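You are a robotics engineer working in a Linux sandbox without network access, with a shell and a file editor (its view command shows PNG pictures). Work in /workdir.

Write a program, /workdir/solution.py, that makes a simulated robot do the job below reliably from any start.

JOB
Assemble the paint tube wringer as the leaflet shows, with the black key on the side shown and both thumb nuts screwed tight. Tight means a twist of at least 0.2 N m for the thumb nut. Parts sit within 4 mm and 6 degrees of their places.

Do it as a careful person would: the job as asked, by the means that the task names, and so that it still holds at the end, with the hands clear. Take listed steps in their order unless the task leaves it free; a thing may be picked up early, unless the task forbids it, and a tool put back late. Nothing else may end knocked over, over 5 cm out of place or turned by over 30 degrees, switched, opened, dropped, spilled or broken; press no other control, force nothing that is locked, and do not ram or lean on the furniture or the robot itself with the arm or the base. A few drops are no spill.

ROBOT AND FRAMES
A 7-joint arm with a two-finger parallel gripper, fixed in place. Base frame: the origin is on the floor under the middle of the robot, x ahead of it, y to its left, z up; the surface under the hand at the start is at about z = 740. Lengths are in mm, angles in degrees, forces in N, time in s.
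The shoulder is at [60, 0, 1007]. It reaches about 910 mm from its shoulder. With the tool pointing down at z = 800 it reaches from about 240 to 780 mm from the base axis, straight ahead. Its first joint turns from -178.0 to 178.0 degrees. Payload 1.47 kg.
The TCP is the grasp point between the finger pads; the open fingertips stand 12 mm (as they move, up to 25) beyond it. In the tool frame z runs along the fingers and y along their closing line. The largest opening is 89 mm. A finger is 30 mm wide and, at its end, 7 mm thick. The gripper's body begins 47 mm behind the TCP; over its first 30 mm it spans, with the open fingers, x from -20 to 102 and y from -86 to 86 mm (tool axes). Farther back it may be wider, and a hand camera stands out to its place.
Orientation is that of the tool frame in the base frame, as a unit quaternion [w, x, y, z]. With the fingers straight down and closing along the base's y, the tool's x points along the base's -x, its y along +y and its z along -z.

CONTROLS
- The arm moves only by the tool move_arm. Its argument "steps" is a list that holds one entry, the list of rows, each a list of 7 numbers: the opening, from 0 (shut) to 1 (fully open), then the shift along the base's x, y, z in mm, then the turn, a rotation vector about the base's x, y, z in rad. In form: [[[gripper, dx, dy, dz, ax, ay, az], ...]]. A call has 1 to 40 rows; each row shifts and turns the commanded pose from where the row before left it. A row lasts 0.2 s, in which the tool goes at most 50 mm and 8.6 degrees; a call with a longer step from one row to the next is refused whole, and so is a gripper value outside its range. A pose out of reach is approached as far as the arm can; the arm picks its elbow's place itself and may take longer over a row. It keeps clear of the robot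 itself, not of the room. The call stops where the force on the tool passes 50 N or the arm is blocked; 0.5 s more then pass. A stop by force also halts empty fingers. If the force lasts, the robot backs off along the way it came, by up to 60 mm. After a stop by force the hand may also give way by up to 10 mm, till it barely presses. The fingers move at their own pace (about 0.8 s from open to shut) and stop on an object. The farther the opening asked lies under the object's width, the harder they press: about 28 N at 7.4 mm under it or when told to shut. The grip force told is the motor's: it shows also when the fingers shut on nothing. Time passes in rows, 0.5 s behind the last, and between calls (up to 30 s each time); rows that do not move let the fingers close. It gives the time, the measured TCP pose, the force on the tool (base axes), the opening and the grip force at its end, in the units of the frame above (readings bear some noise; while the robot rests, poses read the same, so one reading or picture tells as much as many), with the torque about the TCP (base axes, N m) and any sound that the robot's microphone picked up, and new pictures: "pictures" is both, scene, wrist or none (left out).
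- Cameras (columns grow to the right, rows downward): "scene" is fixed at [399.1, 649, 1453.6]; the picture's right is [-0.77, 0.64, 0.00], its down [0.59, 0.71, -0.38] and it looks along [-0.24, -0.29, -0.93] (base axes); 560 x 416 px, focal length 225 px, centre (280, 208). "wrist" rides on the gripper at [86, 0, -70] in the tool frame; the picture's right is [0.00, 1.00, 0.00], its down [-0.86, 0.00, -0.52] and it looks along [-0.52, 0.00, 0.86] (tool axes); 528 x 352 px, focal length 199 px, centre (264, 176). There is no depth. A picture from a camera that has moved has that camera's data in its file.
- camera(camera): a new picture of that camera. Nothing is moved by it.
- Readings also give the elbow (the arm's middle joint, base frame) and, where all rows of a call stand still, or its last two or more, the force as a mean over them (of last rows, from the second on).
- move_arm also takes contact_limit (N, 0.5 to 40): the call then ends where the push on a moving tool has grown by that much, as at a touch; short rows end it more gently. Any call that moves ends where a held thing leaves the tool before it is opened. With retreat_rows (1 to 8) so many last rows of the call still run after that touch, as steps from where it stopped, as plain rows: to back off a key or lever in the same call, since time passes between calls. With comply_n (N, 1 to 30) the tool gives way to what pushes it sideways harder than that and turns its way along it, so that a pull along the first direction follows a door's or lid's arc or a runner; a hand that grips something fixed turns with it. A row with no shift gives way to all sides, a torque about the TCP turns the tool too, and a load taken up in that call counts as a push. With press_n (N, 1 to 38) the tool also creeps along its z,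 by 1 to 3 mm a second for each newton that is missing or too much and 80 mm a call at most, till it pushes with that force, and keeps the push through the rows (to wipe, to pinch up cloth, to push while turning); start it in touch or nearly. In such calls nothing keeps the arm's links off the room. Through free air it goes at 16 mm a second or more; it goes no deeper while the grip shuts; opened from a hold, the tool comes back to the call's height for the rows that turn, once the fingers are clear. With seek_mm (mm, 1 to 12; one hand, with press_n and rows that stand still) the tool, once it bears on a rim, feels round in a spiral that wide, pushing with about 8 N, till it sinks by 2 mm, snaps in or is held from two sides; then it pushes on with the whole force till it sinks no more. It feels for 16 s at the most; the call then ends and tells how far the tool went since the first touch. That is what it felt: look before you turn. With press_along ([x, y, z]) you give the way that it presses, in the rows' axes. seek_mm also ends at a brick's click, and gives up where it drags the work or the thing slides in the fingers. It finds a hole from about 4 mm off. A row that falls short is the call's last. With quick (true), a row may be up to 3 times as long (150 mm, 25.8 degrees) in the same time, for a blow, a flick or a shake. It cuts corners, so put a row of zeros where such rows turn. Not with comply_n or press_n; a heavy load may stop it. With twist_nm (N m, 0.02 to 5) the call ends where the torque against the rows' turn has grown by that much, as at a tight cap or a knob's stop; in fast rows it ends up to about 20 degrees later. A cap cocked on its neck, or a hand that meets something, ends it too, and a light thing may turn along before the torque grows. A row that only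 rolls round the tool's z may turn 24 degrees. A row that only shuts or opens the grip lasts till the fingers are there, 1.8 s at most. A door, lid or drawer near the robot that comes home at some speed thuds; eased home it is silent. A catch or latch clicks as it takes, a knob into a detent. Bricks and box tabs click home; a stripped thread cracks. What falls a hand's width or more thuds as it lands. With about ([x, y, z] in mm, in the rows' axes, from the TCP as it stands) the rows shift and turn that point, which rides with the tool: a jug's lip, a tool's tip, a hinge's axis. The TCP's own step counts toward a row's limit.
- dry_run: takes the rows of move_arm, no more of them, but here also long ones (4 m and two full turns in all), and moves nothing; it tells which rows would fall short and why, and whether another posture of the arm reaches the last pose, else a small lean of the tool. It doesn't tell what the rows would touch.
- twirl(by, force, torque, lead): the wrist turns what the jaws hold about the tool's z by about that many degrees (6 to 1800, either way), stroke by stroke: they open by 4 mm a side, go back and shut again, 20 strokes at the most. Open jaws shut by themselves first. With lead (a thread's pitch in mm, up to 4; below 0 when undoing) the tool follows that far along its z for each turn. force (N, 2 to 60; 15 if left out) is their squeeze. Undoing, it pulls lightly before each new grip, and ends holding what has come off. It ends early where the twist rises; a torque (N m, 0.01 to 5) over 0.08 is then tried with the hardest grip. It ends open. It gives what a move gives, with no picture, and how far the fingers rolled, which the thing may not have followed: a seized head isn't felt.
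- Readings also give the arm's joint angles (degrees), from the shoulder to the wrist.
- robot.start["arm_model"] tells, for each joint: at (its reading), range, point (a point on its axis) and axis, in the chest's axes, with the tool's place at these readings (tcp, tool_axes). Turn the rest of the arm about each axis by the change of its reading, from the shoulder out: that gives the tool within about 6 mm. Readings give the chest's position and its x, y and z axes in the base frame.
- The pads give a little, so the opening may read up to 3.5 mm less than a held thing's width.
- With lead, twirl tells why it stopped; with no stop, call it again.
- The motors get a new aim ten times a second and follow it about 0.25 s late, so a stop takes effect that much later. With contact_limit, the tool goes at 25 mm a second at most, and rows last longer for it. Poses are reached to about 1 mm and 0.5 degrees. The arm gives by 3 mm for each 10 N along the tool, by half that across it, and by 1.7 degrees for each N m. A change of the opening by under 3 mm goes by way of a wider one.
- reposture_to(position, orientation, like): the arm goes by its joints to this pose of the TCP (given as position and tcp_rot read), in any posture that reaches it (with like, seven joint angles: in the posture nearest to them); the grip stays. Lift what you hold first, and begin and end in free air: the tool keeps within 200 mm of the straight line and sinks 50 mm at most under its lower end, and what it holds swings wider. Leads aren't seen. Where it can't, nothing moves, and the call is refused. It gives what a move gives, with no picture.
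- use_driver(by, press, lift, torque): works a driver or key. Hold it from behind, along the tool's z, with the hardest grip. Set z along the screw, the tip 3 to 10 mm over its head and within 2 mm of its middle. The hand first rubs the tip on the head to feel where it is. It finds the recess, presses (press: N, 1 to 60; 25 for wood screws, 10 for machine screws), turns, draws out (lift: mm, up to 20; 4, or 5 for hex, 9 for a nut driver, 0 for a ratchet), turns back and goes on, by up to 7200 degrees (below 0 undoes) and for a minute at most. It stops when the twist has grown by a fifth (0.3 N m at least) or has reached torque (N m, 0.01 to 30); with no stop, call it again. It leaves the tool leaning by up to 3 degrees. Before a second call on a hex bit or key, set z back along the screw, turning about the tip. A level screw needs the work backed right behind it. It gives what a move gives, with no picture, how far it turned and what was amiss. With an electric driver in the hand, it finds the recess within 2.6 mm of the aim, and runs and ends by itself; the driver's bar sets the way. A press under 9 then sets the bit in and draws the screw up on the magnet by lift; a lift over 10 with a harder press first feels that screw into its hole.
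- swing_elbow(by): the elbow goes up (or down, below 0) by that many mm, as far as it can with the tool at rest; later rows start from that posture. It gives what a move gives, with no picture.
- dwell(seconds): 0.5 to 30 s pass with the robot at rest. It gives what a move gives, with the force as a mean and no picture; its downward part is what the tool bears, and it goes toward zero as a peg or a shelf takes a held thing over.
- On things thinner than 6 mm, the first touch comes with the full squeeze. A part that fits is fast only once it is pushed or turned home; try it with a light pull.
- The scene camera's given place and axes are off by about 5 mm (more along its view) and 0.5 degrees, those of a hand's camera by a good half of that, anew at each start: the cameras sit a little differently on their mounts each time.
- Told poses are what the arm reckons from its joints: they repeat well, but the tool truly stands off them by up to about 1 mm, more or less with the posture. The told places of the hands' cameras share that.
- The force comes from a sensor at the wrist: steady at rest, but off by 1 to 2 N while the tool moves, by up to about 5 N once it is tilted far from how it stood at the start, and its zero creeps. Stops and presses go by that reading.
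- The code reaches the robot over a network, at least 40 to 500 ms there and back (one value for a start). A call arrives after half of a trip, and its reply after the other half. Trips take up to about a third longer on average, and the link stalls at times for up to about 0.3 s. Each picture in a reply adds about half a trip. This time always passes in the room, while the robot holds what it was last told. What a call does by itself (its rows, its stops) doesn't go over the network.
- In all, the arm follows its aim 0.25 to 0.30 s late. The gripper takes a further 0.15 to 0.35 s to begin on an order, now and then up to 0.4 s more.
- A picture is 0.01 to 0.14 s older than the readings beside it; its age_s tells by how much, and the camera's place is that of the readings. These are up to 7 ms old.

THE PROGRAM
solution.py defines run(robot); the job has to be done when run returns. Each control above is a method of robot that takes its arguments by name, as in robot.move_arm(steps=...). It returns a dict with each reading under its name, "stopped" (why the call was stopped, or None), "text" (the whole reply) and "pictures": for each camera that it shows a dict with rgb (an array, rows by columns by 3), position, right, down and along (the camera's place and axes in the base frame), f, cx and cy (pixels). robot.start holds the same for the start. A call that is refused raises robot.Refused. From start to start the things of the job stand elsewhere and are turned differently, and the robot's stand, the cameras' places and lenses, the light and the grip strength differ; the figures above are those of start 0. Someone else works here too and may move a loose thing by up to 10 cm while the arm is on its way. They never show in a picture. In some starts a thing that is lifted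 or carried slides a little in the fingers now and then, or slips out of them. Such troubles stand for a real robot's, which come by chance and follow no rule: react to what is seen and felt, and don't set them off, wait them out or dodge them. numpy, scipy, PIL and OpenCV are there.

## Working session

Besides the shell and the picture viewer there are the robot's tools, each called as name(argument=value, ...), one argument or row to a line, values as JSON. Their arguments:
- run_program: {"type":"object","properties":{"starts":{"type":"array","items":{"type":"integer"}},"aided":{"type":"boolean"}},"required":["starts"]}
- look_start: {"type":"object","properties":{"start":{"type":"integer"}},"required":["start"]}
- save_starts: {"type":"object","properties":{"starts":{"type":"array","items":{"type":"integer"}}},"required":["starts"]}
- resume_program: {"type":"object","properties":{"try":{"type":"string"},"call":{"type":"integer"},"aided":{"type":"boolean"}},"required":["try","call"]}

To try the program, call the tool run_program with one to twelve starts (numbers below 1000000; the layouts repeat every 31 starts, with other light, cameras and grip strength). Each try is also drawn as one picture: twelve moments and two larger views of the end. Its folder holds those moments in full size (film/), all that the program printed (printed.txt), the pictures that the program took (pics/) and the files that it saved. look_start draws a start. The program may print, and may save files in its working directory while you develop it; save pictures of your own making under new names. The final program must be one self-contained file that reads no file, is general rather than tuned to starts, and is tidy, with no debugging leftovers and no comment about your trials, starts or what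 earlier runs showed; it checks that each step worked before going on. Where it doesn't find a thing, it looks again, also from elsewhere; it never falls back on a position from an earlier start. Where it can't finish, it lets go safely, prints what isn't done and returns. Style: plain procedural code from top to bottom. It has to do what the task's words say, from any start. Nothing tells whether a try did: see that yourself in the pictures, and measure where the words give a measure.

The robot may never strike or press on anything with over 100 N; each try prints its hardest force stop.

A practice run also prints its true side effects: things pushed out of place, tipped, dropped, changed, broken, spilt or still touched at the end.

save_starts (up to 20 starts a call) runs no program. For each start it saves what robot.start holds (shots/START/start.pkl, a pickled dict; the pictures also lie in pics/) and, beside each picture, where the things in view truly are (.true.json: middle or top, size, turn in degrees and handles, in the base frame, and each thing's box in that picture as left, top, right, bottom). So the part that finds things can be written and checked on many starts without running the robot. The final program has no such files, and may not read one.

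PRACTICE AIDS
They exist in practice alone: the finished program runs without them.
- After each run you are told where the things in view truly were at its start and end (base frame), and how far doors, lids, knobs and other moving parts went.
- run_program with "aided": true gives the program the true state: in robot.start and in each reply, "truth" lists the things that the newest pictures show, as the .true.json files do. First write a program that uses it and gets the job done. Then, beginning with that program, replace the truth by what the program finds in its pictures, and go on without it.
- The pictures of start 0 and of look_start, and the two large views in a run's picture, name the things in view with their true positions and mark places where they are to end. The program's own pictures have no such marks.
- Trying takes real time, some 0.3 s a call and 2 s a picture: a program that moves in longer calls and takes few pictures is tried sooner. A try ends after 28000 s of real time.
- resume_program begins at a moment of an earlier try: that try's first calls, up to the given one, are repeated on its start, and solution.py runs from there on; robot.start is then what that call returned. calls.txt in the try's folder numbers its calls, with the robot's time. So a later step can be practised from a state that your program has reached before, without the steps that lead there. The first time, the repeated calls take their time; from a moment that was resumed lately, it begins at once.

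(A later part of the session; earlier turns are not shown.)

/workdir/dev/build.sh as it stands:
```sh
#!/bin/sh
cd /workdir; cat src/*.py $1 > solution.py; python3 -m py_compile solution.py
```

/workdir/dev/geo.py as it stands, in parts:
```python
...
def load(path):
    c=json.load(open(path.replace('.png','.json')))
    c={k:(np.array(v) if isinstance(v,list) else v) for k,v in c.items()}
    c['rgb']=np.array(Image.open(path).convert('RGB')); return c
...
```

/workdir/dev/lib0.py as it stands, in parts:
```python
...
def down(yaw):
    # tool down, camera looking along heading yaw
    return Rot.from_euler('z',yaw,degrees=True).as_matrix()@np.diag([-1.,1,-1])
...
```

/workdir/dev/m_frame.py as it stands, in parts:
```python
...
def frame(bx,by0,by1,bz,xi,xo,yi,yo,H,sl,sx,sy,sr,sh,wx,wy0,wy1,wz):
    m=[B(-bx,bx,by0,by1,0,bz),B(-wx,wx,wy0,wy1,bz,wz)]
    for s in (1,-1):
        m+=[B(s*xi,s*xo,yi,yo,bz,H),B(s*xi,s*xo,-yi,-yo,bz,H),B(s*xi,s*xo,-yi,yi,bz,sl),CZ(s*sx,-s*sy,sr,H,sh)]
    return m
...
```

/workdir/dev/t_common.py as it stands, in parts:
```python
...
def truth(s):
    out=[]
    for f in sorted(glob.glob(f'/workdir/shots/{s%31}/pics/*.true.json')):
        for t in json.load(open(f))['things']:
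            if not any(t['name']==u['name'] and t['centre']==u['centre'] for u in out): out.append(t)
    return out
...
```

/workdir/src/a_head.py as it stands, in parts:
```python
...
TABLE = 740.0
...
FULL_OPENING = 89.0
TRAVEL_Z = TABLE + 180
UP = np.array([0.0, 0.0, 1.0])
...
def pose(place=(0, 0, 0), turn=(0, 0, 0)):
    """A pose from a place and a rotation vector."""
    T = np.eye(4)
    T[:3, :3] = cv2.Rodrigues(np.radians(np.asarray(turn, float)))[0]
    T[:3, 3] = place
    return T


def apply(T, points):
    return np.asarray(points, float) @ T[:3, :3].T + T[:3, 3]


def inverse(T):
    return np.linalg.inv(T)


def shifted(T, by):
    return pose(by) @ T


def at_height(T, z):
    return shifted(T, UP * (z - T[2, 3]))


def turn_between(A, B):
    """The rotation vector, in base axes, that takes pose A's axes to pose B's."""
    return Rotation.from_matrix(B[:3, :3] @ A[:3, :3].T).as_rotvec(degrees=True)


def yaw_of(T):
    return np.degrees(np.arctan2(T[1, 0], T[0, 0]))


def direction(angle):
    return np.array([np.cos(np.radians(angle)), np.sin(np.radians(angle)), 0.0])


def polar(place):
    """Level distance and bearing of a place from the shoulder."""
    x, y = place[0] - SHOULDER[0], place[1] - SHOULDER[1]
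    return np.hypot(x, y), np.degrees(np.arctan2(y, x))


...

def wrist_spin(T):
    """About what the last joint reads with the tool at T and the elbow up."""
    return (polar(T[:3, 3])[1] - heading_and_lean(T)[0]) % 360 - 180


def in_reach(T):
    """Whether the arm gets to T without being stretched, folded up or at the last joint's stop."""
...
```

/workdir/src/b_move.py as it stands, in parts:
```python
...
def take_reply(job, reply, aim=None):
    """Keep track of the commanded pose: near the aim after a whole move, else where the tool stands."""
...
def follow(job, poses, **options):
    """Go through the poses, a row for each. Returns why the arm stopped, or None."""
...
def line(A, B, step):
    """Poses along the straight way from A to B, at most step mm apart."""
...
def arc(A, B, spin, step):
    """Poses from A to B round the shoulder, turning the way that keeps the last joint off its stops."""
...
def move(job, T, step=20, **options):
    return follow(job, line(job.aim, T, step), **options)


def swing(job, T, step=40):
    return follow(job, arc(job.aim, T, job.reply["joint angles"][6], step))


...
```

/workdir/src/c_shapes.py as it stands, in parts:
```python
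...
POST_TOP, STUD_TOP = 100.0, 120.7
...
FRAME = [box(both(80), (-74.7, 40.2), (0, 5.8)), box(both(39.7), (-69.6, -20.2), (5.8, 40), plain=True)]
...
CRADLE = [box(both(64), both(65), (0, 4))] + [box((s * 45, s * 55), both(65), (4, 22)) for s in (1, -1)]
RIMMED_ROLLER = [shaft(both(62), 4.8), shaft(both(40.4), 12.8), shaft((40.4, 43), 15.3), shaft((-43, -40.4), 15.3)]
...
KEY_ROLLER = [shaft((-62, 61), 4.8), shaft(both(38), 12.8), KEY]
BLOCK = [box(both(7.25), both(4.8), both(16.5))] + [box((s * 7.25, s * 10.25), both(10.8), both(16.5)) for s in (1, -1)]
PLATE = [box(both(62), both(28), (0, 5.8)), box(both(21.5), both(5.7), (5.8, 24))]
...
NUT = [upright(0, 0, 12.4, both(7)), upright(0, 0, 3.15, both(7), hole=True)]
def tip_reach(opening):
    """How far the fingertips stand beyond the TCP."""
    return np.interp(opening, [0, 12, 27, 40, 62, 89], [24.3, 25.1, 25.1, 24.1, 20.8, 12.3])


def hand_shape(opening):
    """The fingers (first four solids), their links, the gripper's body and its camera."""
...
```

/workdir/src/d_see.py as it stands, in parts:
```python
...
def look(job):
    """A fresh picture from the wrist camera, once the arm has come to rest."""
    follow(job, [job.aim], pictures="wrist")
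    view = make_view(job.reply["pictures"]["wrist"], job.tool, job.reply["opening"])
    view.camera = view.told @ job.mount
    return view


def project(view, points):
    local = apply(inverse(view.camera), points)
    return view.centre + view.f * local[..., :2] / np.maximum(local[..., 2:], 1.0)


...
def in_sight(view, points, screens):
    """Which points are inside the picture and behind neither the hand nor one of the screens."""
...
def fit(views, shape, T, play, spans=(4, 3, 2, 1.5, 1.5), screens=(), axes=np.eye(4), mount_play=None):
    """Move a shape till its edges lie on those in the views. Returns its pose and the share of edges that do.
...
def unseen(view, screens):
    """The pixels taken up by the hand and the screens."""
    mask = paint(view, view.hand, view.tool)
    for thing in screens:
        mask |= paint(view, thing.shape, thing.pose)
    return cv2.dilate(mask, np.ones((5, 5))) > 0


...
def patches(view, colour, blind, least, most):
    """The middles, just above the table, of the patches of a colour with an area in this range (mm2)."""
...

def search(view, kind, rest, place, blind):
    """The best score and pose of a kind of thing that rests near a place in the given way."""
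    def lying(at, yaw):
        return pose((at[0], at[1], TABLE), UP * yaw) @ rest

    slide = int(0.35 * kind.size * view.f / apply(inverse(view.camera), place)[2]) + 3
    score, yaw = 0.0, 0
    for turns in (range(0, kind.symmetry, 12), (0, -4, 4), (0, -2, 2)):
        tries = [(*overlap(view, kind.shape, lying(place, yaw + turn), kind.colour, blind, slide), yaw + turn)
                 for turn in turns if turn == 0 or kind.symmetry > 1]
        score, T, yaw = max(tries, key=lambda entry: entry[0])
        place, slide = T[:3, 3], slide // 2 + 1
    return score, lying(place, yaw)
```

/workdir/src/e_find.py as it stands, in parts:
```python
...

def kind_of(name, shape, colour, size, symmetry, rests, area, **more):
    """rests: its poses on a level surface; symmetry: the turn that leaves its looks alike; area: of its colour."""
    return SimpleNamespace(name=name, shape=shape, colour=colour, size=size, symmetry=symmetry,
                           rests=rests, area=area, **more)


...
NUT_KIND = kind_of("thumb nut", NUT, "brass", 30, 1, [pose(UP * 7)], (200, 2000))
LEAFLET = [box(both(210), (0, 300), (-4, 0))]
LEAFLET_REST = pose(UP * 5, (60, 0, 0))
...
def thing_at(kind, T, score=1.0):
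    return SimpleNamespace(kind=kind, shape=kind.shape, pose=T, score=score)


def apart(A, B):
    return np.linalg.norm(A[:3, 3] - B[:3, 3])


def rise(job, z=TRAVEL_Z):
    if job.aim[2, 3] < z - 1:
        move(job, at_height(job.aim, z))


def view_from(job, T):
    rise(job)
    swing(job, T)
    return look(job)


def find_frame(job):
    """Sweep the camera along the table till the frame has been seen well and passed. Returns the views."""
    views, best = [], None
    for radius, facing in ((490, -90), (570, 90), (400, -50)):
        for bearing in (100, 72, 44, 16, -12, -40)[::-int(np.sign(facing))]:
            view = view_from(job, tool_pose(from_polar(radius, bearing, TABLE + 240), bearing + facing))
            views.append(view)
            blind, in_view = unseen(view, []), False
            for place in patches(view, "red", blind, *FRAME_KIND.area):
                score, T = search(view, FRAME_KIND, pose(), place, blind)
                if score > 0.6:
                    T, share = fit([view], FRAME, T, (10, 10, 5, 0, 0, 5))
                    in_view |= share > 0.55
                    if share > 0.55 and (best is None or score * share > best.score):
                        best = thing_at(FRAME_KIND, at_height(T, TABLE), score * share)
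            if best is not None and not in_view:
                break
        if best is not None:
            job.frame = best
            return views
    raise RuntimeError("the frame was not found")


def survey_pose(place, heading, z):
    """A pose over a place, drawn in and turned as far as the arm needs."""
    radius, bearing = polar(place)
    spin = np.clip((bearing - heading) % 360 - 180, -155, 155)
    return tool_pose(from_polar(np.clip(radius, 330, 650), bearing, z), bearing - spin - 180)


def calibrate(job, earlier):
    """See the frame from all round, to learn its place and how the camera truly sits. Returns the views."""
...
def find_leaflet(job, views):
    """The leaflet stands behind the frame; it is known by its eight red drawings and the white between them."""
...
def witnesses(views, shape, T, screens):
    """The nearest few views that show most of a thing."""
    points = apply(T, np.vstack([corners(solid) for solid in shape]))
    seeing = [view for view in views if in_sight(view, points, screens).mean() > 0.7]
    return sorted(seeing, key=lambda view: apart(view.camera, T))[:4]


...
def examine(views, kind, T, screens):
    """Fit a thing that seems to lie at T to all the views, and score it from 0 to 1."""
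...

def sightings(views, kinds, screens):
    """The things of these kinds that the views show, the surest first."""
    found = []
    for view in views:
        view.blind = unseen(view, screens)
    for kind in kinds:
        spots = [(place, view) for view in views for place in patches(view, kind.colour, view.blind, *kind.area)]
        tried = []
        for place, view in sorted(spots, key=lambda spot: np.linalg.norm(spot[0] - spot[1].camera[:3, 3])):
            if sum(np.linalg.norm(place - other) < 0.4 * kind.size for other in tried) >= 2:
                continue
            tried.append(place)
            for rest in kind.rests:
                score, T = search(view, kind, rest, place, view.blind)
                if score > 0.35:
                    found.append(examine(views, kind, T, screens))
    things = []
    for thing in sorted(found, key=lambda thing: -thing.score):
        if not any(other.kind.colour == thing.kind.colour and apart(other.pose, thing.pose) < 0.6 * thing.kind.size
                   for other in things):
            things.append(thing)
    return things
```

View /workdir/dev/a.png

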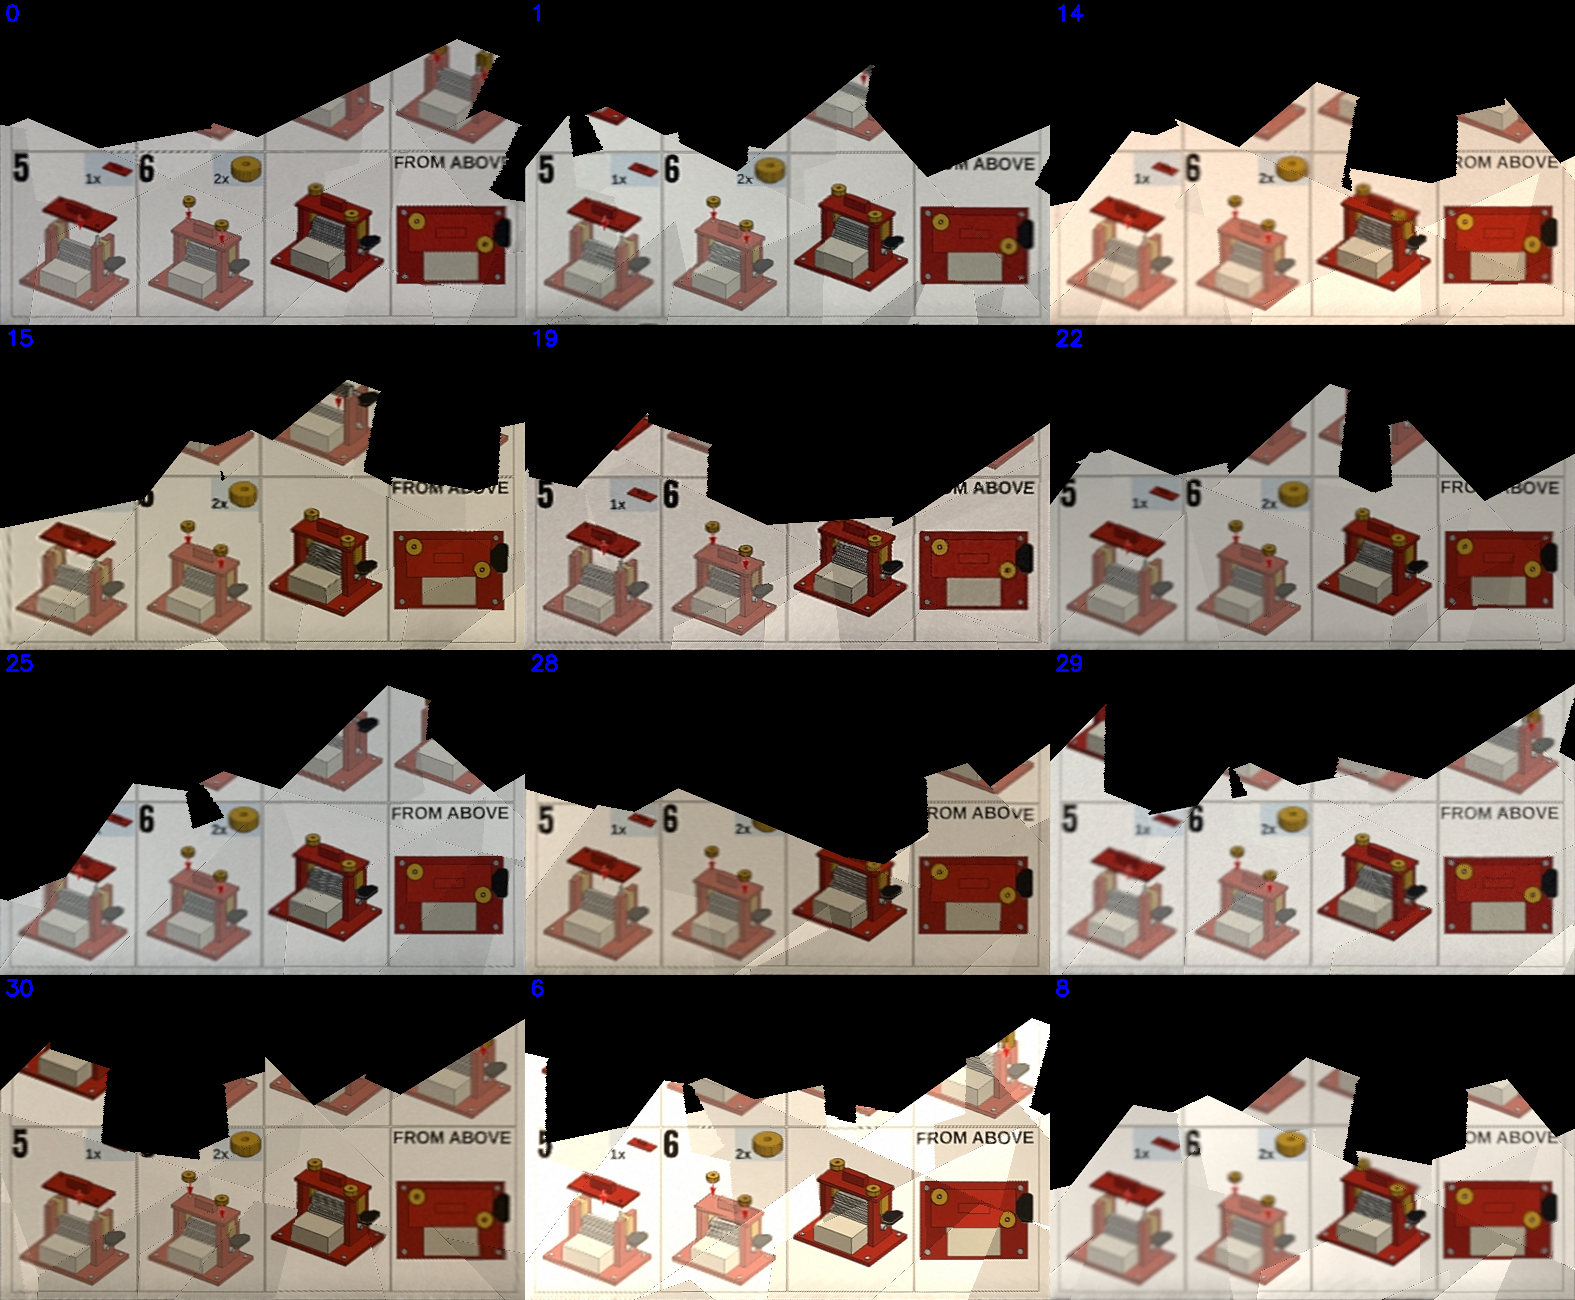

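```bash
cd /workdir
python3 - <<'E'
s=open('src/e_find.py').read()
i=s.index('def kind_of'); j=s.index('LEAFLET = ')
s=s[:i]+'''def kind_of(name, shape, colour, size, area, sure, rests, **more):
    """area: the range of its coloured patch; sure: the score that makes a sighting good;
    rests: its poses on the table, each with the turn that leaves its looks alike."""
    return SimpleNamespace(name=name, shape=shape, colour=colour, size=size, area=area, sure=sure, rests=rests, **more)


def turns(axis, step):
    return [pose(turn=np.eye(3)[axis] * angle) for angle in np.arange(0, 360, step)]


# A part has: alike, the turns that map it onto itself; pinches, each a pose whose y is a closing line,
# with the width there; depths, how far the fingertips may go past that line, the best first.
FLIPS = [A @ B for A in turns(0, 180) for B in turns(2, 180)]
FRAME_KIND = kind_of("frame", FRAME, "red", 160, (5000, 70000), 0.5, [(pose(), 360)])
CRADLE_KIND = kind_of("cradle", CRADLE, "wood", 130, (2000, 30000), 0.25, [(pose(), 180)])
RIMMED_KIND = kind_of("rimmed roller", RIMMED_ROLLER, "metal", 100, (1200, 9000), 0.35,
                      [(pose(UP * 27), 180), (pose(UP * 15.5), 180)],
                      alike=[A @ B for A in turns(0, 7.5) for B in turns(2, 180)],
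                      pinches=[(T, 26) for T in turns(0, 7.5)], depths=(8, 6))
KEY_KIND = kind_of("key roller", KEY_ROLLER, "metal", 100, (1200, 9000), 0.3,
                   [(pose(UP * 27), 180), (pose(UP * 13), 180)],
                   alike=turns(0, 180), pinches=[(T, 26) for T in turns(0, 7.5)], depths=(8, 6))
BLOCK_KIND = kind_of("bearing block", BLOCK, "brass", 35, (200, 2600), 0.42,
                     [(pose(UP * 16.5), 180), (pose(UP * 11, (90, 0, 0)), 180), (pose(UP * 10.25, (0, 90, 0)), 180)],
                     alike=FLIPS, pinches=[(T, 22 - 1.5 * (n % 2)) for n, T in enumerate(turns(2, 90))], depths=(2, -2, -6))
PLATE_KIND = kind_of("bridge plate", PLATE, "red", 124, (2500, 12000), 0.45, [(pose(), 180)],
                     alike=turns(2, 180), pinches=[(pose(UP * 15) @ T, 12) for T in turns(2, 180)], depths=(6, 3, 0))
NUT_KIND = kind_of("thumb nut", NUT, "brass", 30, (200, 2000), 0.42,
                   [(pose(UP * 7), 1), (pose(UP * 12.5, (90, 0, 0)), 180)],
                   alike=[A @ B for A in turns(0, 180) for B in turns(2, 15)],
                   pinches=[(T, 25.5) for T in turns(2, 15)], depths=(4, 2, 0))
LOOSE_KINDS = [CRADLE_KIND, RIMMED_KIND, KEY_KIND, BLOCK_KIND, PLATE_KIND, NUT_KIND]
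'''+s[j:]
s=s.replace("search(view, FRAME_KIND, pose(), place, blind)","search(view, FRAME_KIND, *FRAME_KIND.rests[0], place, blind)")
i=s.index('def sightings')
s=s[:i]+'''def sightings(views, screens, middle, radius):
    """The loose things that the views show within radius of middle, the surest first."""
    found = []
    for view in views:
        view.blind = unseen(view, screens)
    for kind in LOOSE_KINDS:
        spots = [(place, view) for view in views for place in patches(view, kind.colour, view.blind, *kind.area)
                 if np.linalg.norm(place[:2] - middle[:2]) < radius]
        tried = []
        for place, view in sorted(spots, key=lambda spot: np.linalg.norm(spot[0] - spot[1].camera[:3, 3])):
            for rest, symmetry in kind.rests:
                settled = any(thing.score > 0.6 and thing.kind.colour == kind.colour
                              and np.linalg.norm(thing.pose[:3, 3] - place) < 0.6 * kind.size for thing in found)
                if settled or sum(np.linalg.norm(place - other) < 0.4 * kind.size for other in tried) >= 2:
                    break
                score, T = search(view, kind, rest, symmetry, place, view.blind)
                if score > 0.35:
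                    found.append(examine(views, kind, T, screens))
            tried.append(place)
    things = []
    for thing in sorted(found, key=lambda thing: -thing.score):
        doubled = any(other.kind.colour == thing.kind.colour and apart(other.pose, thing.pose) < 0.4 * thing.kind.size + 5
                      for other in things)
        if thing.score > 0.7 * thing.kind.sure and not doubled:
            things.append(thing)
    return things


def fixed_things(job):
    return [job.frame, job.leaflet] + job.fitted


def take_stock(job, views, middle, radius):
    """Bring the list of loose things up to date within radius of middle."""
    seen = sightings(views, fixed_things(job), middle, radius)
    kept = [thing for thing in job.loose
            if not (np.linalg.norm(thing.pose[:2, 3] - middle[:2]) < radius - 30
                    and witnesses(views, thing.shape, thing.pose, fixed_things(job)))
            and not any(other.kind.colour == thing.kind.colour and apart(other.pose, thing.pose) < 25 for other in seen)]
    job.loose = seen + kept
    print("   stock", [(t.kind.name[:3], round(t.score, 2), *np.round(apply(inverse(job.frame.pose), t.pose[:3, 3])).tolist()) for t in seen])  # DEV
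    return seen


def inspect(job, place):
    """Look at a place on the table from two sides. Returns the views and the loose things seen there."""
    radius, bearing = polar(place)
    headings = bearing + (np.array([-65, 65]) if radius > 640 else np.array([-110, 110]))
    poses = [survey_pose(place + 15 * direction(heading), heading, TRAVEL_Z) for heading in headings]
    poses.sort(key=lambda T: abs(wrist_spin(T) - job.reply["joint angles"][6]))
    views = [view_from(job, T) for T in poses]
    return views, take_stock(job, views, place, 170)


def locate(job, kind):
    """A loose thing of this kind, freshly seen from near by, and those views. Looks all round if need be."""
    lookouts = [apply(job.frame.pose, (x, y, 0)) for x, y in
                ((-200, 0), (-100, -150), (100, -150), (250, -50), (150, 100), (-50, 110), (-380, -50), (400, 0))]
    visited = []
    while True:
        hints = [thing for thing in job.loose
                 if thing.kind is kind or (thing.kind is CRADLE_KIND and kind.colour == "metal")]
        hints.sort(key=lambda thing: -thing.score)
        places = [place for place in [thing.pose[:3, 3] for thing in hints] + lookouts
                  if all(np.linalg.norm((place - other)[:2]) > 40 for other in visited)]
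        if not places:
            raise RuntimeError(f"no {kind.name} was found")
        visited.append(places[0])
        views, seen = inspect(job, places[0])
        for thing in seen:
            if thing.kind is kind and thing.score > kind.sure and np.linalg.norm((thing.pose[:3, 3] - places[0])[:2]) < 110:
                return thing, views


def read_key_side(job):
    """1 if the leaflet's view from above has the black key on the right, -1 if on the left."""
    xs, ys = np.meshgrid(np.arange(100, 204, 1.0), np.arange(64, 86, 1.0))
    points = apply(job.leaflet.pose, np.dstack([xs, ys, 0 * xs]))
    foot = apply(job.leaflet.pose, (152, 0, 0))
    for aside in (-35, 35, -70, 70):
        heading = yaw_of(job.leaflet.pose) + 90 + aside
        view = view_from(job, survey_pose(foot - 90 * direction(heading), heading, TRAVEL_Z))
        if in_sight(view, points.reshape(-1, 3), [job.frame]).mean() > 0.97:
            red = cv2.remap(view.rgb[..., 0], project(view, points).astype(np.float32), None, cv2.INTER_LINEAR)
            columns = np.convolve(red.mean(axis=0), np.ones(7) / 7, "same")[3:-3]
            left, right = columns[:25].min(), columns[-25:].min()
            print("   key side", aside, left, right)  # DEV
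            if min(left, right) < 0.7 * max(left, right):
                return 1 if right < left else -1
    raise RuntimeError("the key's side could not be read from the leaflet")


'''
open('src/e_find.py','w').write(s)
s=open('src/d_see.py').read()
s=s.replace("def search(view, kind, rest, place, blind):","def search(view, kind, rest, symmetry, place, blind):").replace("kind.symmetry","symmetry").replace("for turns in (range","for angles in (range").replace("for turn in turns if","for turn in angles if")
open('src/d_see.py','w').write(s)
E
cat > src/f_plan.py <<'E'
# ---------------------------------------------------------------- choosing grasps

STAND_OFF = 55


def hand_points(opening):
    """Points all over the hand, in the tool's axes; its bulky parts are taken a little larger."""
    points = []
    for number, solid in enumerate(hand_shape(opening)):
        grow, step = (0, 3.5) if number < 4 else (3, 8)
        lo, hi = solid.lo - grow, solid.hi + grow
        unit = np.stack(np.meshgrid(*[np.linspace(0, 1, int(size / step) + 2) for size in hi - lo]), -1).reshape(-1, 3)
        points.append(lo + unit[((unit == 0) | (unit == 1)).any(axis=1)] * (hi - lo))
    return np.vstack(points)


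def gap(points, things, enough=10.0):
    """The least distance from the points to the table and the things, but no more than enough."""
    least = min(points[:, 2].min() - TABLE, enough)
    for thing in things:
        solids = [solid for solid in thing.shape if not solid.hole]
        local = apply(inverse(thing.pose), points)
        lo, hi = np.min([solid.lo for solid in solids], axis=0), np.max([solid.hi for solid in solids], axis=0)
        local = local[((local > lo - enough) & (local < hi + enough)).all(axis=1)]
        for solid in solids if len(local) else []:
            off, half = np.abs(local - (solid.lo + solid.hi) / 2), (solid.hi - solid.lo) / 2
            out = off - half
            if solid.axis is not None:
                a, b = (solid.axis + 1) % 3, (solid.axis + 2) % 3
                out[:, a], out[:, b] = np.hypot(off[:, a], off[:, b]) - half[a], 0
            least = min(least, np.linalg.norm(np.maximum(out, 0), axis=1).min())
    return least


def lean_of(T):
    return np.degrees(np.arccos(np.clip(-T[2, 2], -1, 1)))


def backed(T, by):
    return T @ pose((0, 0, -by))


def grasps_of(thing):
    """The grasps that the arm can reach, each as the tool's pose in the thing's axes, the cheapest first."""
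    grasps = []
    for pinch, width in thing.kind.pinches:
        for pitch in np.arange(0, 360, 7.5):
            axes = pinch @ pose(turn=(0, pitch, 0))
            lean, slant = lean_of(thing.pose @ axes), abs((pitch + 90) % 180 - 90)
            if lean > 53 or (thing.kind.size > 50 and slant > 30):
                continue
            for rank, depth in enumerate(thing.kind.depths):
                for aside in (0, -8, 8):
                    G = axes @ pose((aside, 0, depth - tip_reach(width)))
                    if in_reach(thing.pose @ G):
                        cost = lean / 10 + slant / 10 + rank + abs(aside) / 4
                        grasps.append(SimpleNamespace(pose=G, width=width, cost=cost))
    return sorted(grasps, key=lambda grasp: grasp.cost)


def choose_grasp(job, thing, goals, drop=0, most_lean=45):
    """The best way to take a thing and set it down at one of the goals, letting go at most drop above it.

    Returns the grasp with its goal, the height of letting go and the openings; None if there is no way.
    """
    others = fixed_things(job) + [other for other in job.loose if other is not thing]
    goals = np.array([goal @ turn for goal in goals for turn in thing.kind.alike])
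    hands, best = {}, None

    def room(T, opening, things):
        if opening not in hands:
            hands[opening] = hand_points(opening)
        return gap(apply(T, hands[opening]), things)

    for grasp in grasps_of(thing):
        if best is not None and grasp.cost >= best.cost:
            break
        tools = goals @ grasp.pose
        leans = np.degrees(np.arccos(np.clip(-tools[:, 2, 2], -1, 1)))
        usable = [n for n in np.argsort(leans) if leans[n] <= most_lean and in_reach(shifted(tools[n], UP * 30))]
        if not usable:
            continue
        T = thing.pose @ grasp.pose
        if room(T, grasp.width + 14, [thing]) < 1.5:
            continue
        way = [T, backed(T, 20), backed(T, STAND_OFF), shifted(backed(T, STAND_OFF), UP * 40)]
        spare, opening = max((min(room(P, opening, others) for P in way) - (opening < grasp.width + 14), opening)
                             for opening in (grasp.width + 14, grasp.width + 7))
        if spare < 1:
            continue
        for n in usable[:12]:
            heights = (height for height in range(drop + 1)
                       if room(shifted(tools[n], UP * height), grasp.width + 7, others) >= 1.5)
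            height = next(heights, None)
            if height is not None:
                cost = grasp.cost + leans[n] / 10 + height / 6 + max(2.5 - spare, 0) + 3 * (opening < grasp.width + 14)
                cost += abs(wrist_spin(tools[n]) - wrist_spin(T)) / 360 + (abs(wrist_spin(tools[n])) > 150)
                if best is None or cost < best.cost:
                    best = SimpleNamespace(pose=grasp.pose, width=grasp.width, opening=opening,
                                           goal=goals[n], drop=height, cost=cost)
    return best


def staging_poses(job, thing):
    """Upright poses for a thing on a free spot near the frame, where the hand can come straight down."""
    others = fixed_things(job) + [other for other in job.loose if other is not thing]
    spots = [apply(job.frame.pose, (x, y, 0)) for x in range(-180, 201, 20) for y in range(-160, 121, 20)]
    spots = [spot for spot in spots if 380 < polar(spot)[0] < 660]
    spot = max(spots, key=lambda spot: gap(np.array([spot + UP * 90, spot + UP * 25]) + UP * 0, others, 90)
               - 0.05 * np.linalg.norm(spot - thing.pose[:3, 3]))
    return [pose(spot, UP * yaw) @ thing.kind.rests[0][0] for yaw in range(0, thing.kind.rests[0][1], 30)]


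E
python3 - <<'E'
s=open('/workdir/src/f_plan.py').read()
s=s.replace('''def gap(points, things, enough=10.0):
    """The least distance from the points to the table and the things, but no more than enough."""
    least = min(points[:, 2].min() - TABLE, enough)''','''def gap(points, things, enough=10.0):
    """The least distance from the points to the things, but no more than enough."""
    least = enough''')
s=s.replace('''        return gap(apply(T, hands[opening]), things)''','''        points = apply(T, hands[opening])
        return min(gap(points, things), points[:, 2].min() - TABLE)''')
s=s.replace('''gap(np.array([spot + UP * 90, spot + UP * 25]) + UP * 0, others, 90)''','''gap(np.array([spot + UP * 15]), others, 80)''')
open('/workdir/src/f_plan.py','w').write(s)
E
cat > dev/t9.py <<'E'
exec(open('/workdir/dev/t_common.py').read())
# planner on true layouts of surveyed starts
KN={'rimmed roller':RIMMED_KIND,'key roller':KEY_KIND,'bearing block':BLOCK_KIND,'bridge plate':PLATE_KIND,'thumb nut':NUT_KIND}
def world(d):
    s=int(d.split('start')[1]); F,M,L=pickle.load(open(d+'/out.pkl','rb'))[:3]
    job=SimpleNamespace(frame=thing_at(FRAME_KIND,F),leaflet=SimpleNamespace(shape=LEAFLET,pose=L),fitted=[],loose=[])
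    for t in truth(s):
        if t['name'] in KN:
            k=KN[t['name']]; T=pose((*t['centre'][:2],740),UP*t['yaw'])@k.rests[0][0]
            if k is KEY_KIND: T=T@pose((-13,0,0))
            job.loose.append(thing_at(k,T))
    a,b=[t.pose for t in job.loose if t.kind.colour=='metal']; C=a.copy(); C[:3,3]=(a[:3,3]+b[:3,3])/2; C[2,3]=740
    job.loose.append(thing_at(CRADLE_KIND,C))
    return s,job
SE=[(RIMMED_KIND,(0,0,34),22),(KEY_KIND,(0,0,60),10),(BLOCK_KIND,(50,0,81.5),6),(BLOCK_KIND,(-50,0,81.5),6),(PLATE_KIND,(0,0,100),0),(NUT_KIND,(50,-17,125),0),(NUT_KIND,(-50,17,125),0)]
for d in sorted(glob.glob('runs/009_start*')):
    s,job=world(d); out=[]; t0=time.time()
    for k,p,drop in SE:
        t=[t for t in job.loose if t.kind is k][0]; seat=job.frame.pose@pose(p)
        g=choose_grasp(job,t,[seat],drop,1 if k is NUT_KIND else 45); tag=''
        if g is None: g=choose_grasp(job,t,staging_poses(job,t),0,53); tag='STAGE '
        if g is None: out.append(k.name[:3]+' NONE')
        else: out.append(f"{k.name[:3]} {tag}r{polar(t.pose[:3,3])[0]:.0f} c{g.cost:.1f} lean {lean_of(t.pose@g.pose):.0f}/{lean_of(g.goal@g.pose):.0f} d{g.drop}"+(' narrow' if g.opening<g.width+14 else ''))
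        job.loose.remove(t); job.fitted.append(thing_at(k,seat))
    print(s,round(time.time()-t0),' | '.join(out))
E
python3 dev/t9.py
```

```text
0 25 rim r436 c2.8 lean 0/0 d16 | key r492 c0.1 lean 0/0 d0 | bea r590 c3.3 lean 8/8 d0 | bea r509 c0.1 lean 0/0 d0 | bri r505 c0.2 lean 0/0 d0 | thu r634 c0.0 lean 0/0 d0 | thu r368 c0.0 lean 0/0 d0
1 33 rim r767 c4.2 lean 15/0 d16 | key r835 c11.5 lean 38/37 d0 narrow | bea r499 c0.2 lean 0/0 d0 | bea STAGE r720 c4.3 lean 8/7 d0 | bri r682 c0.2 lean 0/0 d0 | thu r488 c0.0 lean 0/0 d0 | thu STAGE r574 c5.3 lean 8/8 d0
14 20 rim r730 c3.5 lean 7/0 d16 | key r783 c5.6 lean 24/24 d0 | bea r432 c0.1 lean 0/0 d0 | bea r555 c0.1 lean 0/0 d0 | bri r701 c0.1 lean 0/0 d0 | thu r648 c0.2 lean 0/0 d0 | thu r510 c0.0 lean 0/0 d0
15 17 rim r674 c2.8 lean 0/0 d16 | key r730 c1.6 lean 7/8 d0 | bea r393 c0.2 lean 0/0 d0 | bea r706 c0.2 lean 0/0 d0 | bri r644 c0.2 lean 0/0 d0 | thu r508 c0.0 lean 0/0 d0 | thu r438 c0.0 lean 0/0 d0
19 18 rim r700 c2.7 lean 0/0 d16 | key r750 c2.9 lean 11/11 d0 | bea r542 c6.5 lean 15/15 d0 | bea STAGE r784 c6.5 lean 15/15 d0 | bri r602 c0.1 lean 0/0 d0 | thu r384 c0.0 lean 0/0 d0 | thu r674 c0.3 lean 0/0 d0
22 18 rim r671 c2.8 lean 0/0 d16 | key r719 c1.6 lean 8/8 d0 | bea r477 c0.1 lean 0/0 d0 | bea r634 c0.1 lean 0/0 d0 | bri r680 c0.1 lean 0/0 d0 | thu r484 c0.0 lean 0/0 d0 | thu r565 c0.1 lean 0/0 d0
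25 19 rim r612 c2.7 lean 0/0 d16 | key r682 c0.0 lean 0/0 d0 | bea r416 c0.1 lean 0/0 d0 | bea r420 c0.1 lean 0/0 d0 | bri r492 c0.1 lean 0/0 d0 | thu r624 c0.0 lean 0/0 d0 | thu r427 c0.0 lean 0/0 d0
28 16 rim r688 c2.8 lean 0/0 d16 | key r738 c3.0 lean 11/11 d0 | bea r531 c1.1 lean 0/0 d0 | bea r651 c0.2 lean 0/0 d0 | bri r478 c0.1 lean 0/0 d0 | thu r664 c0.0 lean 0/0 d0 | thu r698 c0.1 lean 0/0 d0
29 23 rim r627 c2.8 lean 0/0 d16 | key r674 c0.1 lean 0/0 d0 | bea r404 c0.2 lean 0/0 d0 | bea r585 c3.2 lean 0/0 d0 narrow | bri r692 c0.2 lean 0/0 d0 | thu r305 c0.0 lean 0/0 d0 | thu r369 c0.0 lean 0/0 d0
30 21 rim r615 c2.7 lean 0/0 d16 | key r683 c0.0 lean 0/0 d0 | bea r416 c0.0 lean 0/0 d0 | bea r481 c0.1 lean 0/0 d0 | bri r594 c0.0 lean 0/0 d0 | thu r458 c0.0 lean 0/0 d0 | thu r502 c0.1 lean 0/0 d0
6 38 rim r663 c2.8 lean 0/0 d16 | key r691 c0.1 lean 0/0 d0 | bea r433 c0.0 lean 0/0 d0 | bea r477 c0.1 lean 0/0 d0 | bri r590 c0.0 lean 0/0 d0 | thu STAGE r660 c5.7 lean 8/8 d0 | thu r676 c0.3 lean 0/0 d0
8 25 rim r596 c2.7 lean 0/0 d16 | key r670 c0.0 lean 0/0 d0 | bea r589 c0.1 lean 0/0 d0 | bea r436 c0.1 lean 0/0 d0 | bri r675 c0.2 lean 0/0 d0 | thu STAGE r770 c5.9 lean 15/15 d0 | thu r415 c0.1 lean 0/0 d0
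```

```bash
cd /workdir && python3 - <<'E'
s=open('src/e_find.py').read()
s=s.replace('''def rise(job, z=TRAVEL_Z):
    if job.aim[2, 3] < z - 1:
        move(job, at_height(job.aim, z))


def view_from(job, T):
    rise(job)
    swing(job, T)
    return look(job)
''','''def view_from(job, T):
    travel(job, T)
    return look(job)
''')
s=s.replace('''def apart(A, B):
    return np.linalg.norm(A[:3, 3] - B[:3, 3])


''','')
open('src/e_find.py','w').write(s)
s=open('src/a_head.py').read()
s=s.replace('''def turn_between(''','''def backed(T, by):
    return T @ pose((0, 0, -by))


def apart(A, B):
    return np.linalg.norm(A[:3, 3] - B[:3, 3])


def turn_between(''')
s=s.replace('''def wrist_spin(''','''def lean_of(T):
    return np.degrees(np.arccos(np.clip(-T[..., 2, 2], -1, 1)))


def wrist_spin(''')
s=s.rstrip()+'''


def drawn_in(T):
    """T, brought as much nearer to the shoulder as the arm needs."""
    while polar(T[:3, 3])[0] > 550 and not in_reach(T):
        T = shifted(T, -4 * direction(polar(T[:3, 3])[1]))
    return T


'''
open('src/a_head.py','w').write(s)
s=open('src/f_plan.py').read()
i=s.index('def lean_of'); j=s.index('def grasps_of'); s=s[:i]+s[j:]
s=s.replace("leans = np.degrees(np.arccos(np.clip(-tools[:, 2, 2], -1, 1)))","leans = lean_of(tools)")
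open('src/f_plan.py','w').write(s)
s=open('src/b_move.py').read()
i=s.index('def swing(')
s=s[:i]+'''def rise(job):
    return move(job, drawn_in(at_height(job.aim, TRAVEL_Z))) if job.aim[2, 3] < TRAVEL_Z - 1 else None


def travel(job, T):
    """Go up, over everything on the table, and down to T. Returns why the arm stopped, or None."""
    start = job.aim if job.aim[2, 3] > TRAVEL_Z - 1 else drawn_in(at_height(job.aim, TRAVEL_Z))
    over = T if T[2, 3] > TRAVEL_Z - 1 else drawn_in(at_height(T, TRAVEL_Z))
    poses = line(job.aim, start, 25) + arc(start, over, job.reply["joint angles"][6], 40) + line(over, T, 20)
    return follow(job, poses)


def settle(job, T):
    """Go to T and take out what the arm stays short of it."""
    stop = move(job, T, 8)
    for _ in range(3):
        miss = T[:3, 3] - job.tool[:3, 3]
        if stop or np.hypot(*miss[:2]) < 0.25:
            break
        stop = follow(job, [shifted(job.aim, miss)])
    return stop


def set_opening(job, width):
    job.grip = float(np.clip(width / FULL_OPENING, 0, 1))
    follow(job, [job.aim])


'''
open('src/b_move.py','w').write(s)
E
cat > src/g_work.py <<'E'
# ---------------------------------------------------------------- picking and placing

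def dbg(*a):  # DEV
    print("  ", *[np.round(x, 2) if isinstance(x, (float, np.ndarray)) else x for x in a])  # DEV


def delta(A, B):  # DEV
    D = inverse(A) @ B  # DEV
    return np.r_[D[:3, 3], turn_between(np.eye(4), D)]  # DEV


def others_than(job, thing):
    return fixed_things(job) + [other for other in job.loose if other is not thing and other.kind is not CRADLE_KIND]


def holding(job):
    return job.held is not None and -5 < job.reply["opening"] - job.held.width < 3


def fit_in_hand(job, view):
    """The pose, in the tool's axes, in which the view shows the held thing, and the share of edges that agree."""
    held = job.held
    T, share = fit([view], held.shape, job.tool @ held.seen, (4, 0.5, 4, 0.5, 6, 0.5), (6, 4, 3, 2, 1.5, 1.5), axes=job.tool)
    return inverse(job.tool) @ T, share


def pick(job, thing, views, grasp):
    """Take a thing after a last look at it. Returns whether it is in the fingers and lifted."""
    kind, screens = thing.kind, others_than(job, thing)
    job.grip = grasp.opening / FULL_OPENING
    stop = travel(job, backed(thing.pose @ grasp.pose, STAND_OFF))
    view = look(job)
    view.blind = unseen(view, screens)
    seen = examine([view], kind, thing.pose, screens)
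    dbg("pre", stop, seen.score, delta(thing.pose, seen.pose))
    if stop or seen.score < 0.8 * kind.sure or apart(seen.pose, thing.pose) > 5:
        return False
    thing.pose, share = fit(views + [view] * 2, kind.shape, seen.pose, (3, 3, 1, 0.3, 0.3, 3), (2, 1.5, 1.5), screens)
    dbg("multi", share, delta(seen.pose, thing.pose), thing.pose[:3, 3], yaw_of(thing.pose))
    T = thing.pose @ grasp.pose
    stop = settle(job, backed(T, 45)) or move(job, T, 5, contact_limit=4)
    if stop:
        dbg("down", stop, delta(T, job.tool), job.reply["ft_force"])
        move(job, backed(job.aim, 40))
        return False
    set_opening(job, 0)
    view = look(job)
    placed, share = fit([view], kind.shape, thing.pose, (2, 2, 0.1, 0.3, 0.3, 3), (4, 3, 2, 1.5, 1.5), screens)
    in_hand = inverse(job.tool) @ placed
    job.held = SimpleNamespace(kind=kind, shape=kind.shape, width=grasp.width, pose=in_hand, seen=in_hand)
    dbg("shut", job.reply["opening"], job.reply["ft_force"], share, delta(inverse(grasp.pose), in_hand))
    if not holding(job):
        let_go(job, grasp.opening)
        return False
    job.held.seen, share = fit_in_hand(job, view)
    dbg("free fit", share, delta(in_hand, job.held.seen))
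    job.loose.remove(thing)
    lifted = shifted(job.aim, UP * 12)
    stop = follow(job, line(job.aim, lifted, 6) + line(lifted, backed(lifted, 35), 15))
    seen, share = fit_in_hand(job, look(job))
    dbg("lifted", stop, job.reply["opening"], share, delta(job.held.seen, seen))
    return holding(job)


def let_go(job, opening):
    set_opening(job, opening)
    job.held = None
    move(job, backed(job.aim, 45), 15)


def aim_at(job, seat):
    """Look at the frame and the held thing. Returns the tool's pose that puts it into the seat (frame's axes)."""
    view = look(job)
    held = job.held
    seen, share = fit_in_hand(job, view)
    dbg("in hand", job.reply["opening"], share, delta(held.seen, seen))
    screens = job.fitted + [thing_at(held.kind, job.tool @ seen)]
    frame, share = fit([view], FRAME, job.frame.pose, (1.5, 1.5, 1, 0.1, 0.1, 0.3), (3, 2, 1.5, 1.5), screens)
    dbg("frame", share, delta(job.frame.pose, frame))
    return frame @ seat @ inverse(held.pose)


def insert(job, grasp, clear, entry):
    """Lower the held thing into its seat: from clear above it, feeling its way from entry above it."""
    seat = inverse(job.frame.pose) @ grasp.goal
    stop = travel(job, shifted(grasp.goal @ inverse(job.held.pose), UP * clear))
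    if not holding(job):
        dbg("lost", stop)
        return False
    T = aim_at(job, seat)
    for off in [(0, 0)] + [r * direction(a)[:2] for r in (1.2, 2.4) for a in range(0, 360, 60)]:
        goal = shifted(T, np.r_[off, 0])
        settle(job, shifted(goal, UP * (entry + 3)))
        stop = move(job, at_height(job.aim, goal[2, 3] + (grasp.drop or -2)), 5, contact_limit=4)
        dbg("lowered", off, stop, job.tool[:3, 3] - T[:3, 3], job.reply["ft_force"])
        if job.tool[2, 3] - T[2, 3] < grasp.drop + 3:
            let_go(job, grasp.width + 7)
            return True
        move(job, at_height(job.aim, T[2, 3] + entry + 3))
    return False


def set_down(job, grasp):
    T = grasp.goal @ inverse(job.held.pose)
    kind = job.held.kind
    stop = travel(job, shifted(T, UP * 12)) or move(job, shifted(T, -UP * 3), 4, contact_limit=3)
    dbg("set down", stop, job.tool[:3, 3] - T[:3, 3])
    let_go(job, grasp.width + 10)
    job.loose.append(thing_at(kind, grasp.goal))


def sits(job, kind, seat):
    """Whether two views show a part in its seat."""
    place = seat[:3, 3]
    bearing = polar(place)[1]
    views = [view_from(job, survey_pose(place, bearing + aside, TRAVEL_Z)) for aside in (-130, 130)]
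    T, share = fit(views, kind.shape, seat, (3, 3, 3, 1, 3, 3), screens=[job.frame] + job.fitted)
    dbg("sits", share, delta(seat, T))
    return True


def assemble(job, kind, seat, clear, entry, drop=0, most_lean=45):
    seat = job.frame.pose @ seat
    for _ in range(6):
        print(kind.name, round(job.reply["time_s"]))
        thing, views = locate(job, kind)
        grasp = choose_grasp(job, thing, [seat], drop, most_lean)
        direct = grasp is not None
        grasp = grasp or choose_grasp(job, thing, staging_poses(job, thing), 0, 53)
        if grasp is None:
            raise RuntimeError(f"the {kind.name} lies where the hand cannot take it")
        dbg("grasp", direct, grasp.cost, lean_of(thing.pose @ grasp.pose), lean_of(grasp.goal @ grasp.pose), grasp.drop)
        if not pick(job, thing, views, grasp):
            continue
        if not direct:
            set_down(job, grasp)
        elif insert(job, grasp, clear, entry) and sits(job, kind, seat):
            job.fitted.append(thing_at(kind, seat))
            return
    raise RuntimeError(f"the {kind.name} could not be put in")


def survey(job):
    views = find_frame(job)
    views += calibrate(job, views)
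    job.leaflet = find_leaflet(job, views)
    take_stock(job, views, job.frame.pose[:3, 3], 420)


E
cat > dev/main1.py <<'E'
import pickle
def save(job,name):
    d=dict(frame=job.frame.pose,mount=job.mount,leaflet=job.leaflet.pose,loose=[(t.kind.name,t.pose,t.score) for t in job.loose],fitted=[(t.kind.name,t.pose) for t in job.fitted])
    pickle.dump(d,open(name+'.pkl','wb'))
def run(robot):
    job = SimpleNamespace(robot=robot, grip=1.0, mount=np.eye(4), loose=[], fitted=[], held=None)
    take_reply(job, robot.start)
    survey(job)
    side = read_key_side(job)
    save(job,'s0')
    assemble(job, RIMMED_KIND, pose(UP * 34), 105, 82, 22)
    assemble(job, KEY_KIND, pose(UP * 60, UP * (90 - 90 * side)), 79, 54, 10)
    for x in (50, -50):
        assemble(job, BLOCK_KIND, pose((x, 0, 81.5)), 45, 35, 6)
    assemble(job, PLATE_KIND, pose(UP * POST_TOP), 33, 21)
    save(job,'s1')
    rise(job)
E
dev/build.sh dev/main1.py
```

```text
(no output)
```

run_program(
  starts=[0],
)

```text
start 0: the program ran to its end; ended at 641 s after 254 calls; force stops 0; side effects: none; picture: runs/010_start0/film.png
truly, at the start (base frame, mm): rimmed roller middle [175.0, 421.0, 767.0], turned -61.0 degrees; key roller middle [248.0, 446.0, 767.0], turned -61.0 degrees; bearing block middle [500.0, 393.0, 756.0], turned 59.0 degrees; bearing block middle [563.0, 80.0, 756.0], turned 146.0 degrees; bridge plate middle [536.0, 168.0, 752.0], turned -126.0 degrees; thumb nut middle [575.0, 369.0, 747.0], turned 88.0 degrees; thumb nut middle [408.0, 120.0, 747.0], turned -71.0 degrees; roller cradle middle [208.0, 439.0, 754.0], turned -61.0 degrees; leaflet middle [667.0, 516.0, 873.0], turned -48.0 degrees
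truly, at the end (base frame, mm): key roller middle [450.0, 326.0, 801.0], turned -45.0 degrees; bridge plate middle [442.0, 335.0, 852.0], turned -45.0 degrees; thumb nut middle [575.0, 369.0, 747.0], turned 88.0 degrees; thumb nut middle [408.0, 120.0, 747.0], turned -71.0 degrees; leaflet middle [667.0, 516.0, 873.0], turned -48.0 degrees; roller cradle middle [209.0, 440.0, 754.0], turned -61.0 degrees
 ('thu', np.float64(0.72), 129.0, -174.0, 7.0), ('bea', np.float64(0.66), 267.0, -93.0, 16.0)]
   grasp True 0.14 0.01 0.0 0
   pre None 0.91 [ 0.12 -0.34  0.01  0.01  0.   -0.07]
   multi 0.89 [-0.02  0.25 -0.32  0.04  0.01  0.06] [564.29  80.81 756.1 ] 146.83
   shut 21.1 [0.3, -0.1, 0.9] 0.87 [-0.22  0.33 -0.7   0.   -0.08  0.32]
   free fit 0.85 [-0.05  0.58 -0.56  0.06 -0.04 -0.  ]
   lifted None 20.9 0.8 [ 0.09  0.97 -1.22 -0.26  0.    0.  ]
   in hand 20.9 0.84 [-0.07  1.28 -1.13 -2.01 -0.02 -0.03]
   frame 0.71 [ 0.2   0.13 -0.19 -0.   -0.   -0.03]
   lowered (0, 0) stopped in row 4: the force on the tool changed by as much as was asked; the commanded pose now lies on the row's line, as far along as the tool got [ 0.17 -0.73 30.89] [-0.3, -0.7, 0.3]
   lowered [1.2 0. ] stopped in row 3: the force on the tool changed by as much as was asked; the commanded pose now lies on the row's line, as far along as the tool got [ 0.67  0.17 31.89] [0.1, -0.6, 0.6]
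   lowered [0.6  1.04] stopped in row 3: the force on the tool changed by as much as was asked; the commanded pose now lies on the row's line, as far along as the tool got [ 0.17  1.67 33.29] [0.5, -0.3, 0.0]
   lowered [-0.6   1.04] stopped in row 3: the force on the tool changed by as much as was asked; the commanded pose now lies on the row's line, as far along as the tool got [-0.53  1.07 32.29] [0.6, -1.1, 0.9]
   lowered [-1.2  0. ] stopped in row 9: the force on the tool changed by as much as was asked; the commanded pose now lies on the row's line, as far along as the tool got [-0.33 -0.33  0.09] [0.2, -0.1, 1.4]
   sits 0.84 [-0.15 -0.    0.23  0.16 -0.38 -0.94]
bridge plate 587
   stock [('bri', np.float64(0.89), 185.0, -50.0, -0.0), ('thu', np.float64(0.71), 129.0, -174.0, 7.0)]
   grasp True 0.17 0.04 0.0 0
   pre None 0.76 [ 0.29 -0.13  0.13  0.01 -0.01  0.03]
   multi 0.86 [-0.18  0.05  0.16 -0.01 -0.04  0.04] [537.18 168.77 740.15] 54.34
   shut 14.1 [-0.1, -0.5, 2.6] 0.79 [ 1.1   0.11 -0.36  0.2   0.07 -0.22]
   free fit 0.79 [ 0.    0.01 -0.01  0.03  0.01  0.01]
   lifted None 14.1 0.74 [ 0.15  0.23 -0.17  0.04  0.05 -0.09]
   in hand 14.1 0.75 [-0.18 -0.66 -0.14  0.01 -0.28  0.09]
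   frame 0.91 [-0.05 -0.01 -0.23  0.   -0.01 -0.03]
   lowered (0, 0) stopped in row 6: the force on the tool changed by as much as was asked; the commanded pose now lies on the row's line, as far along as the tool got [-0.22  0.06  0.07] [0.6, -0.7, 0.5]
   sits 0.73 [ 0.6   0.9  -0.36  0.32  0.02 -0.06]
```

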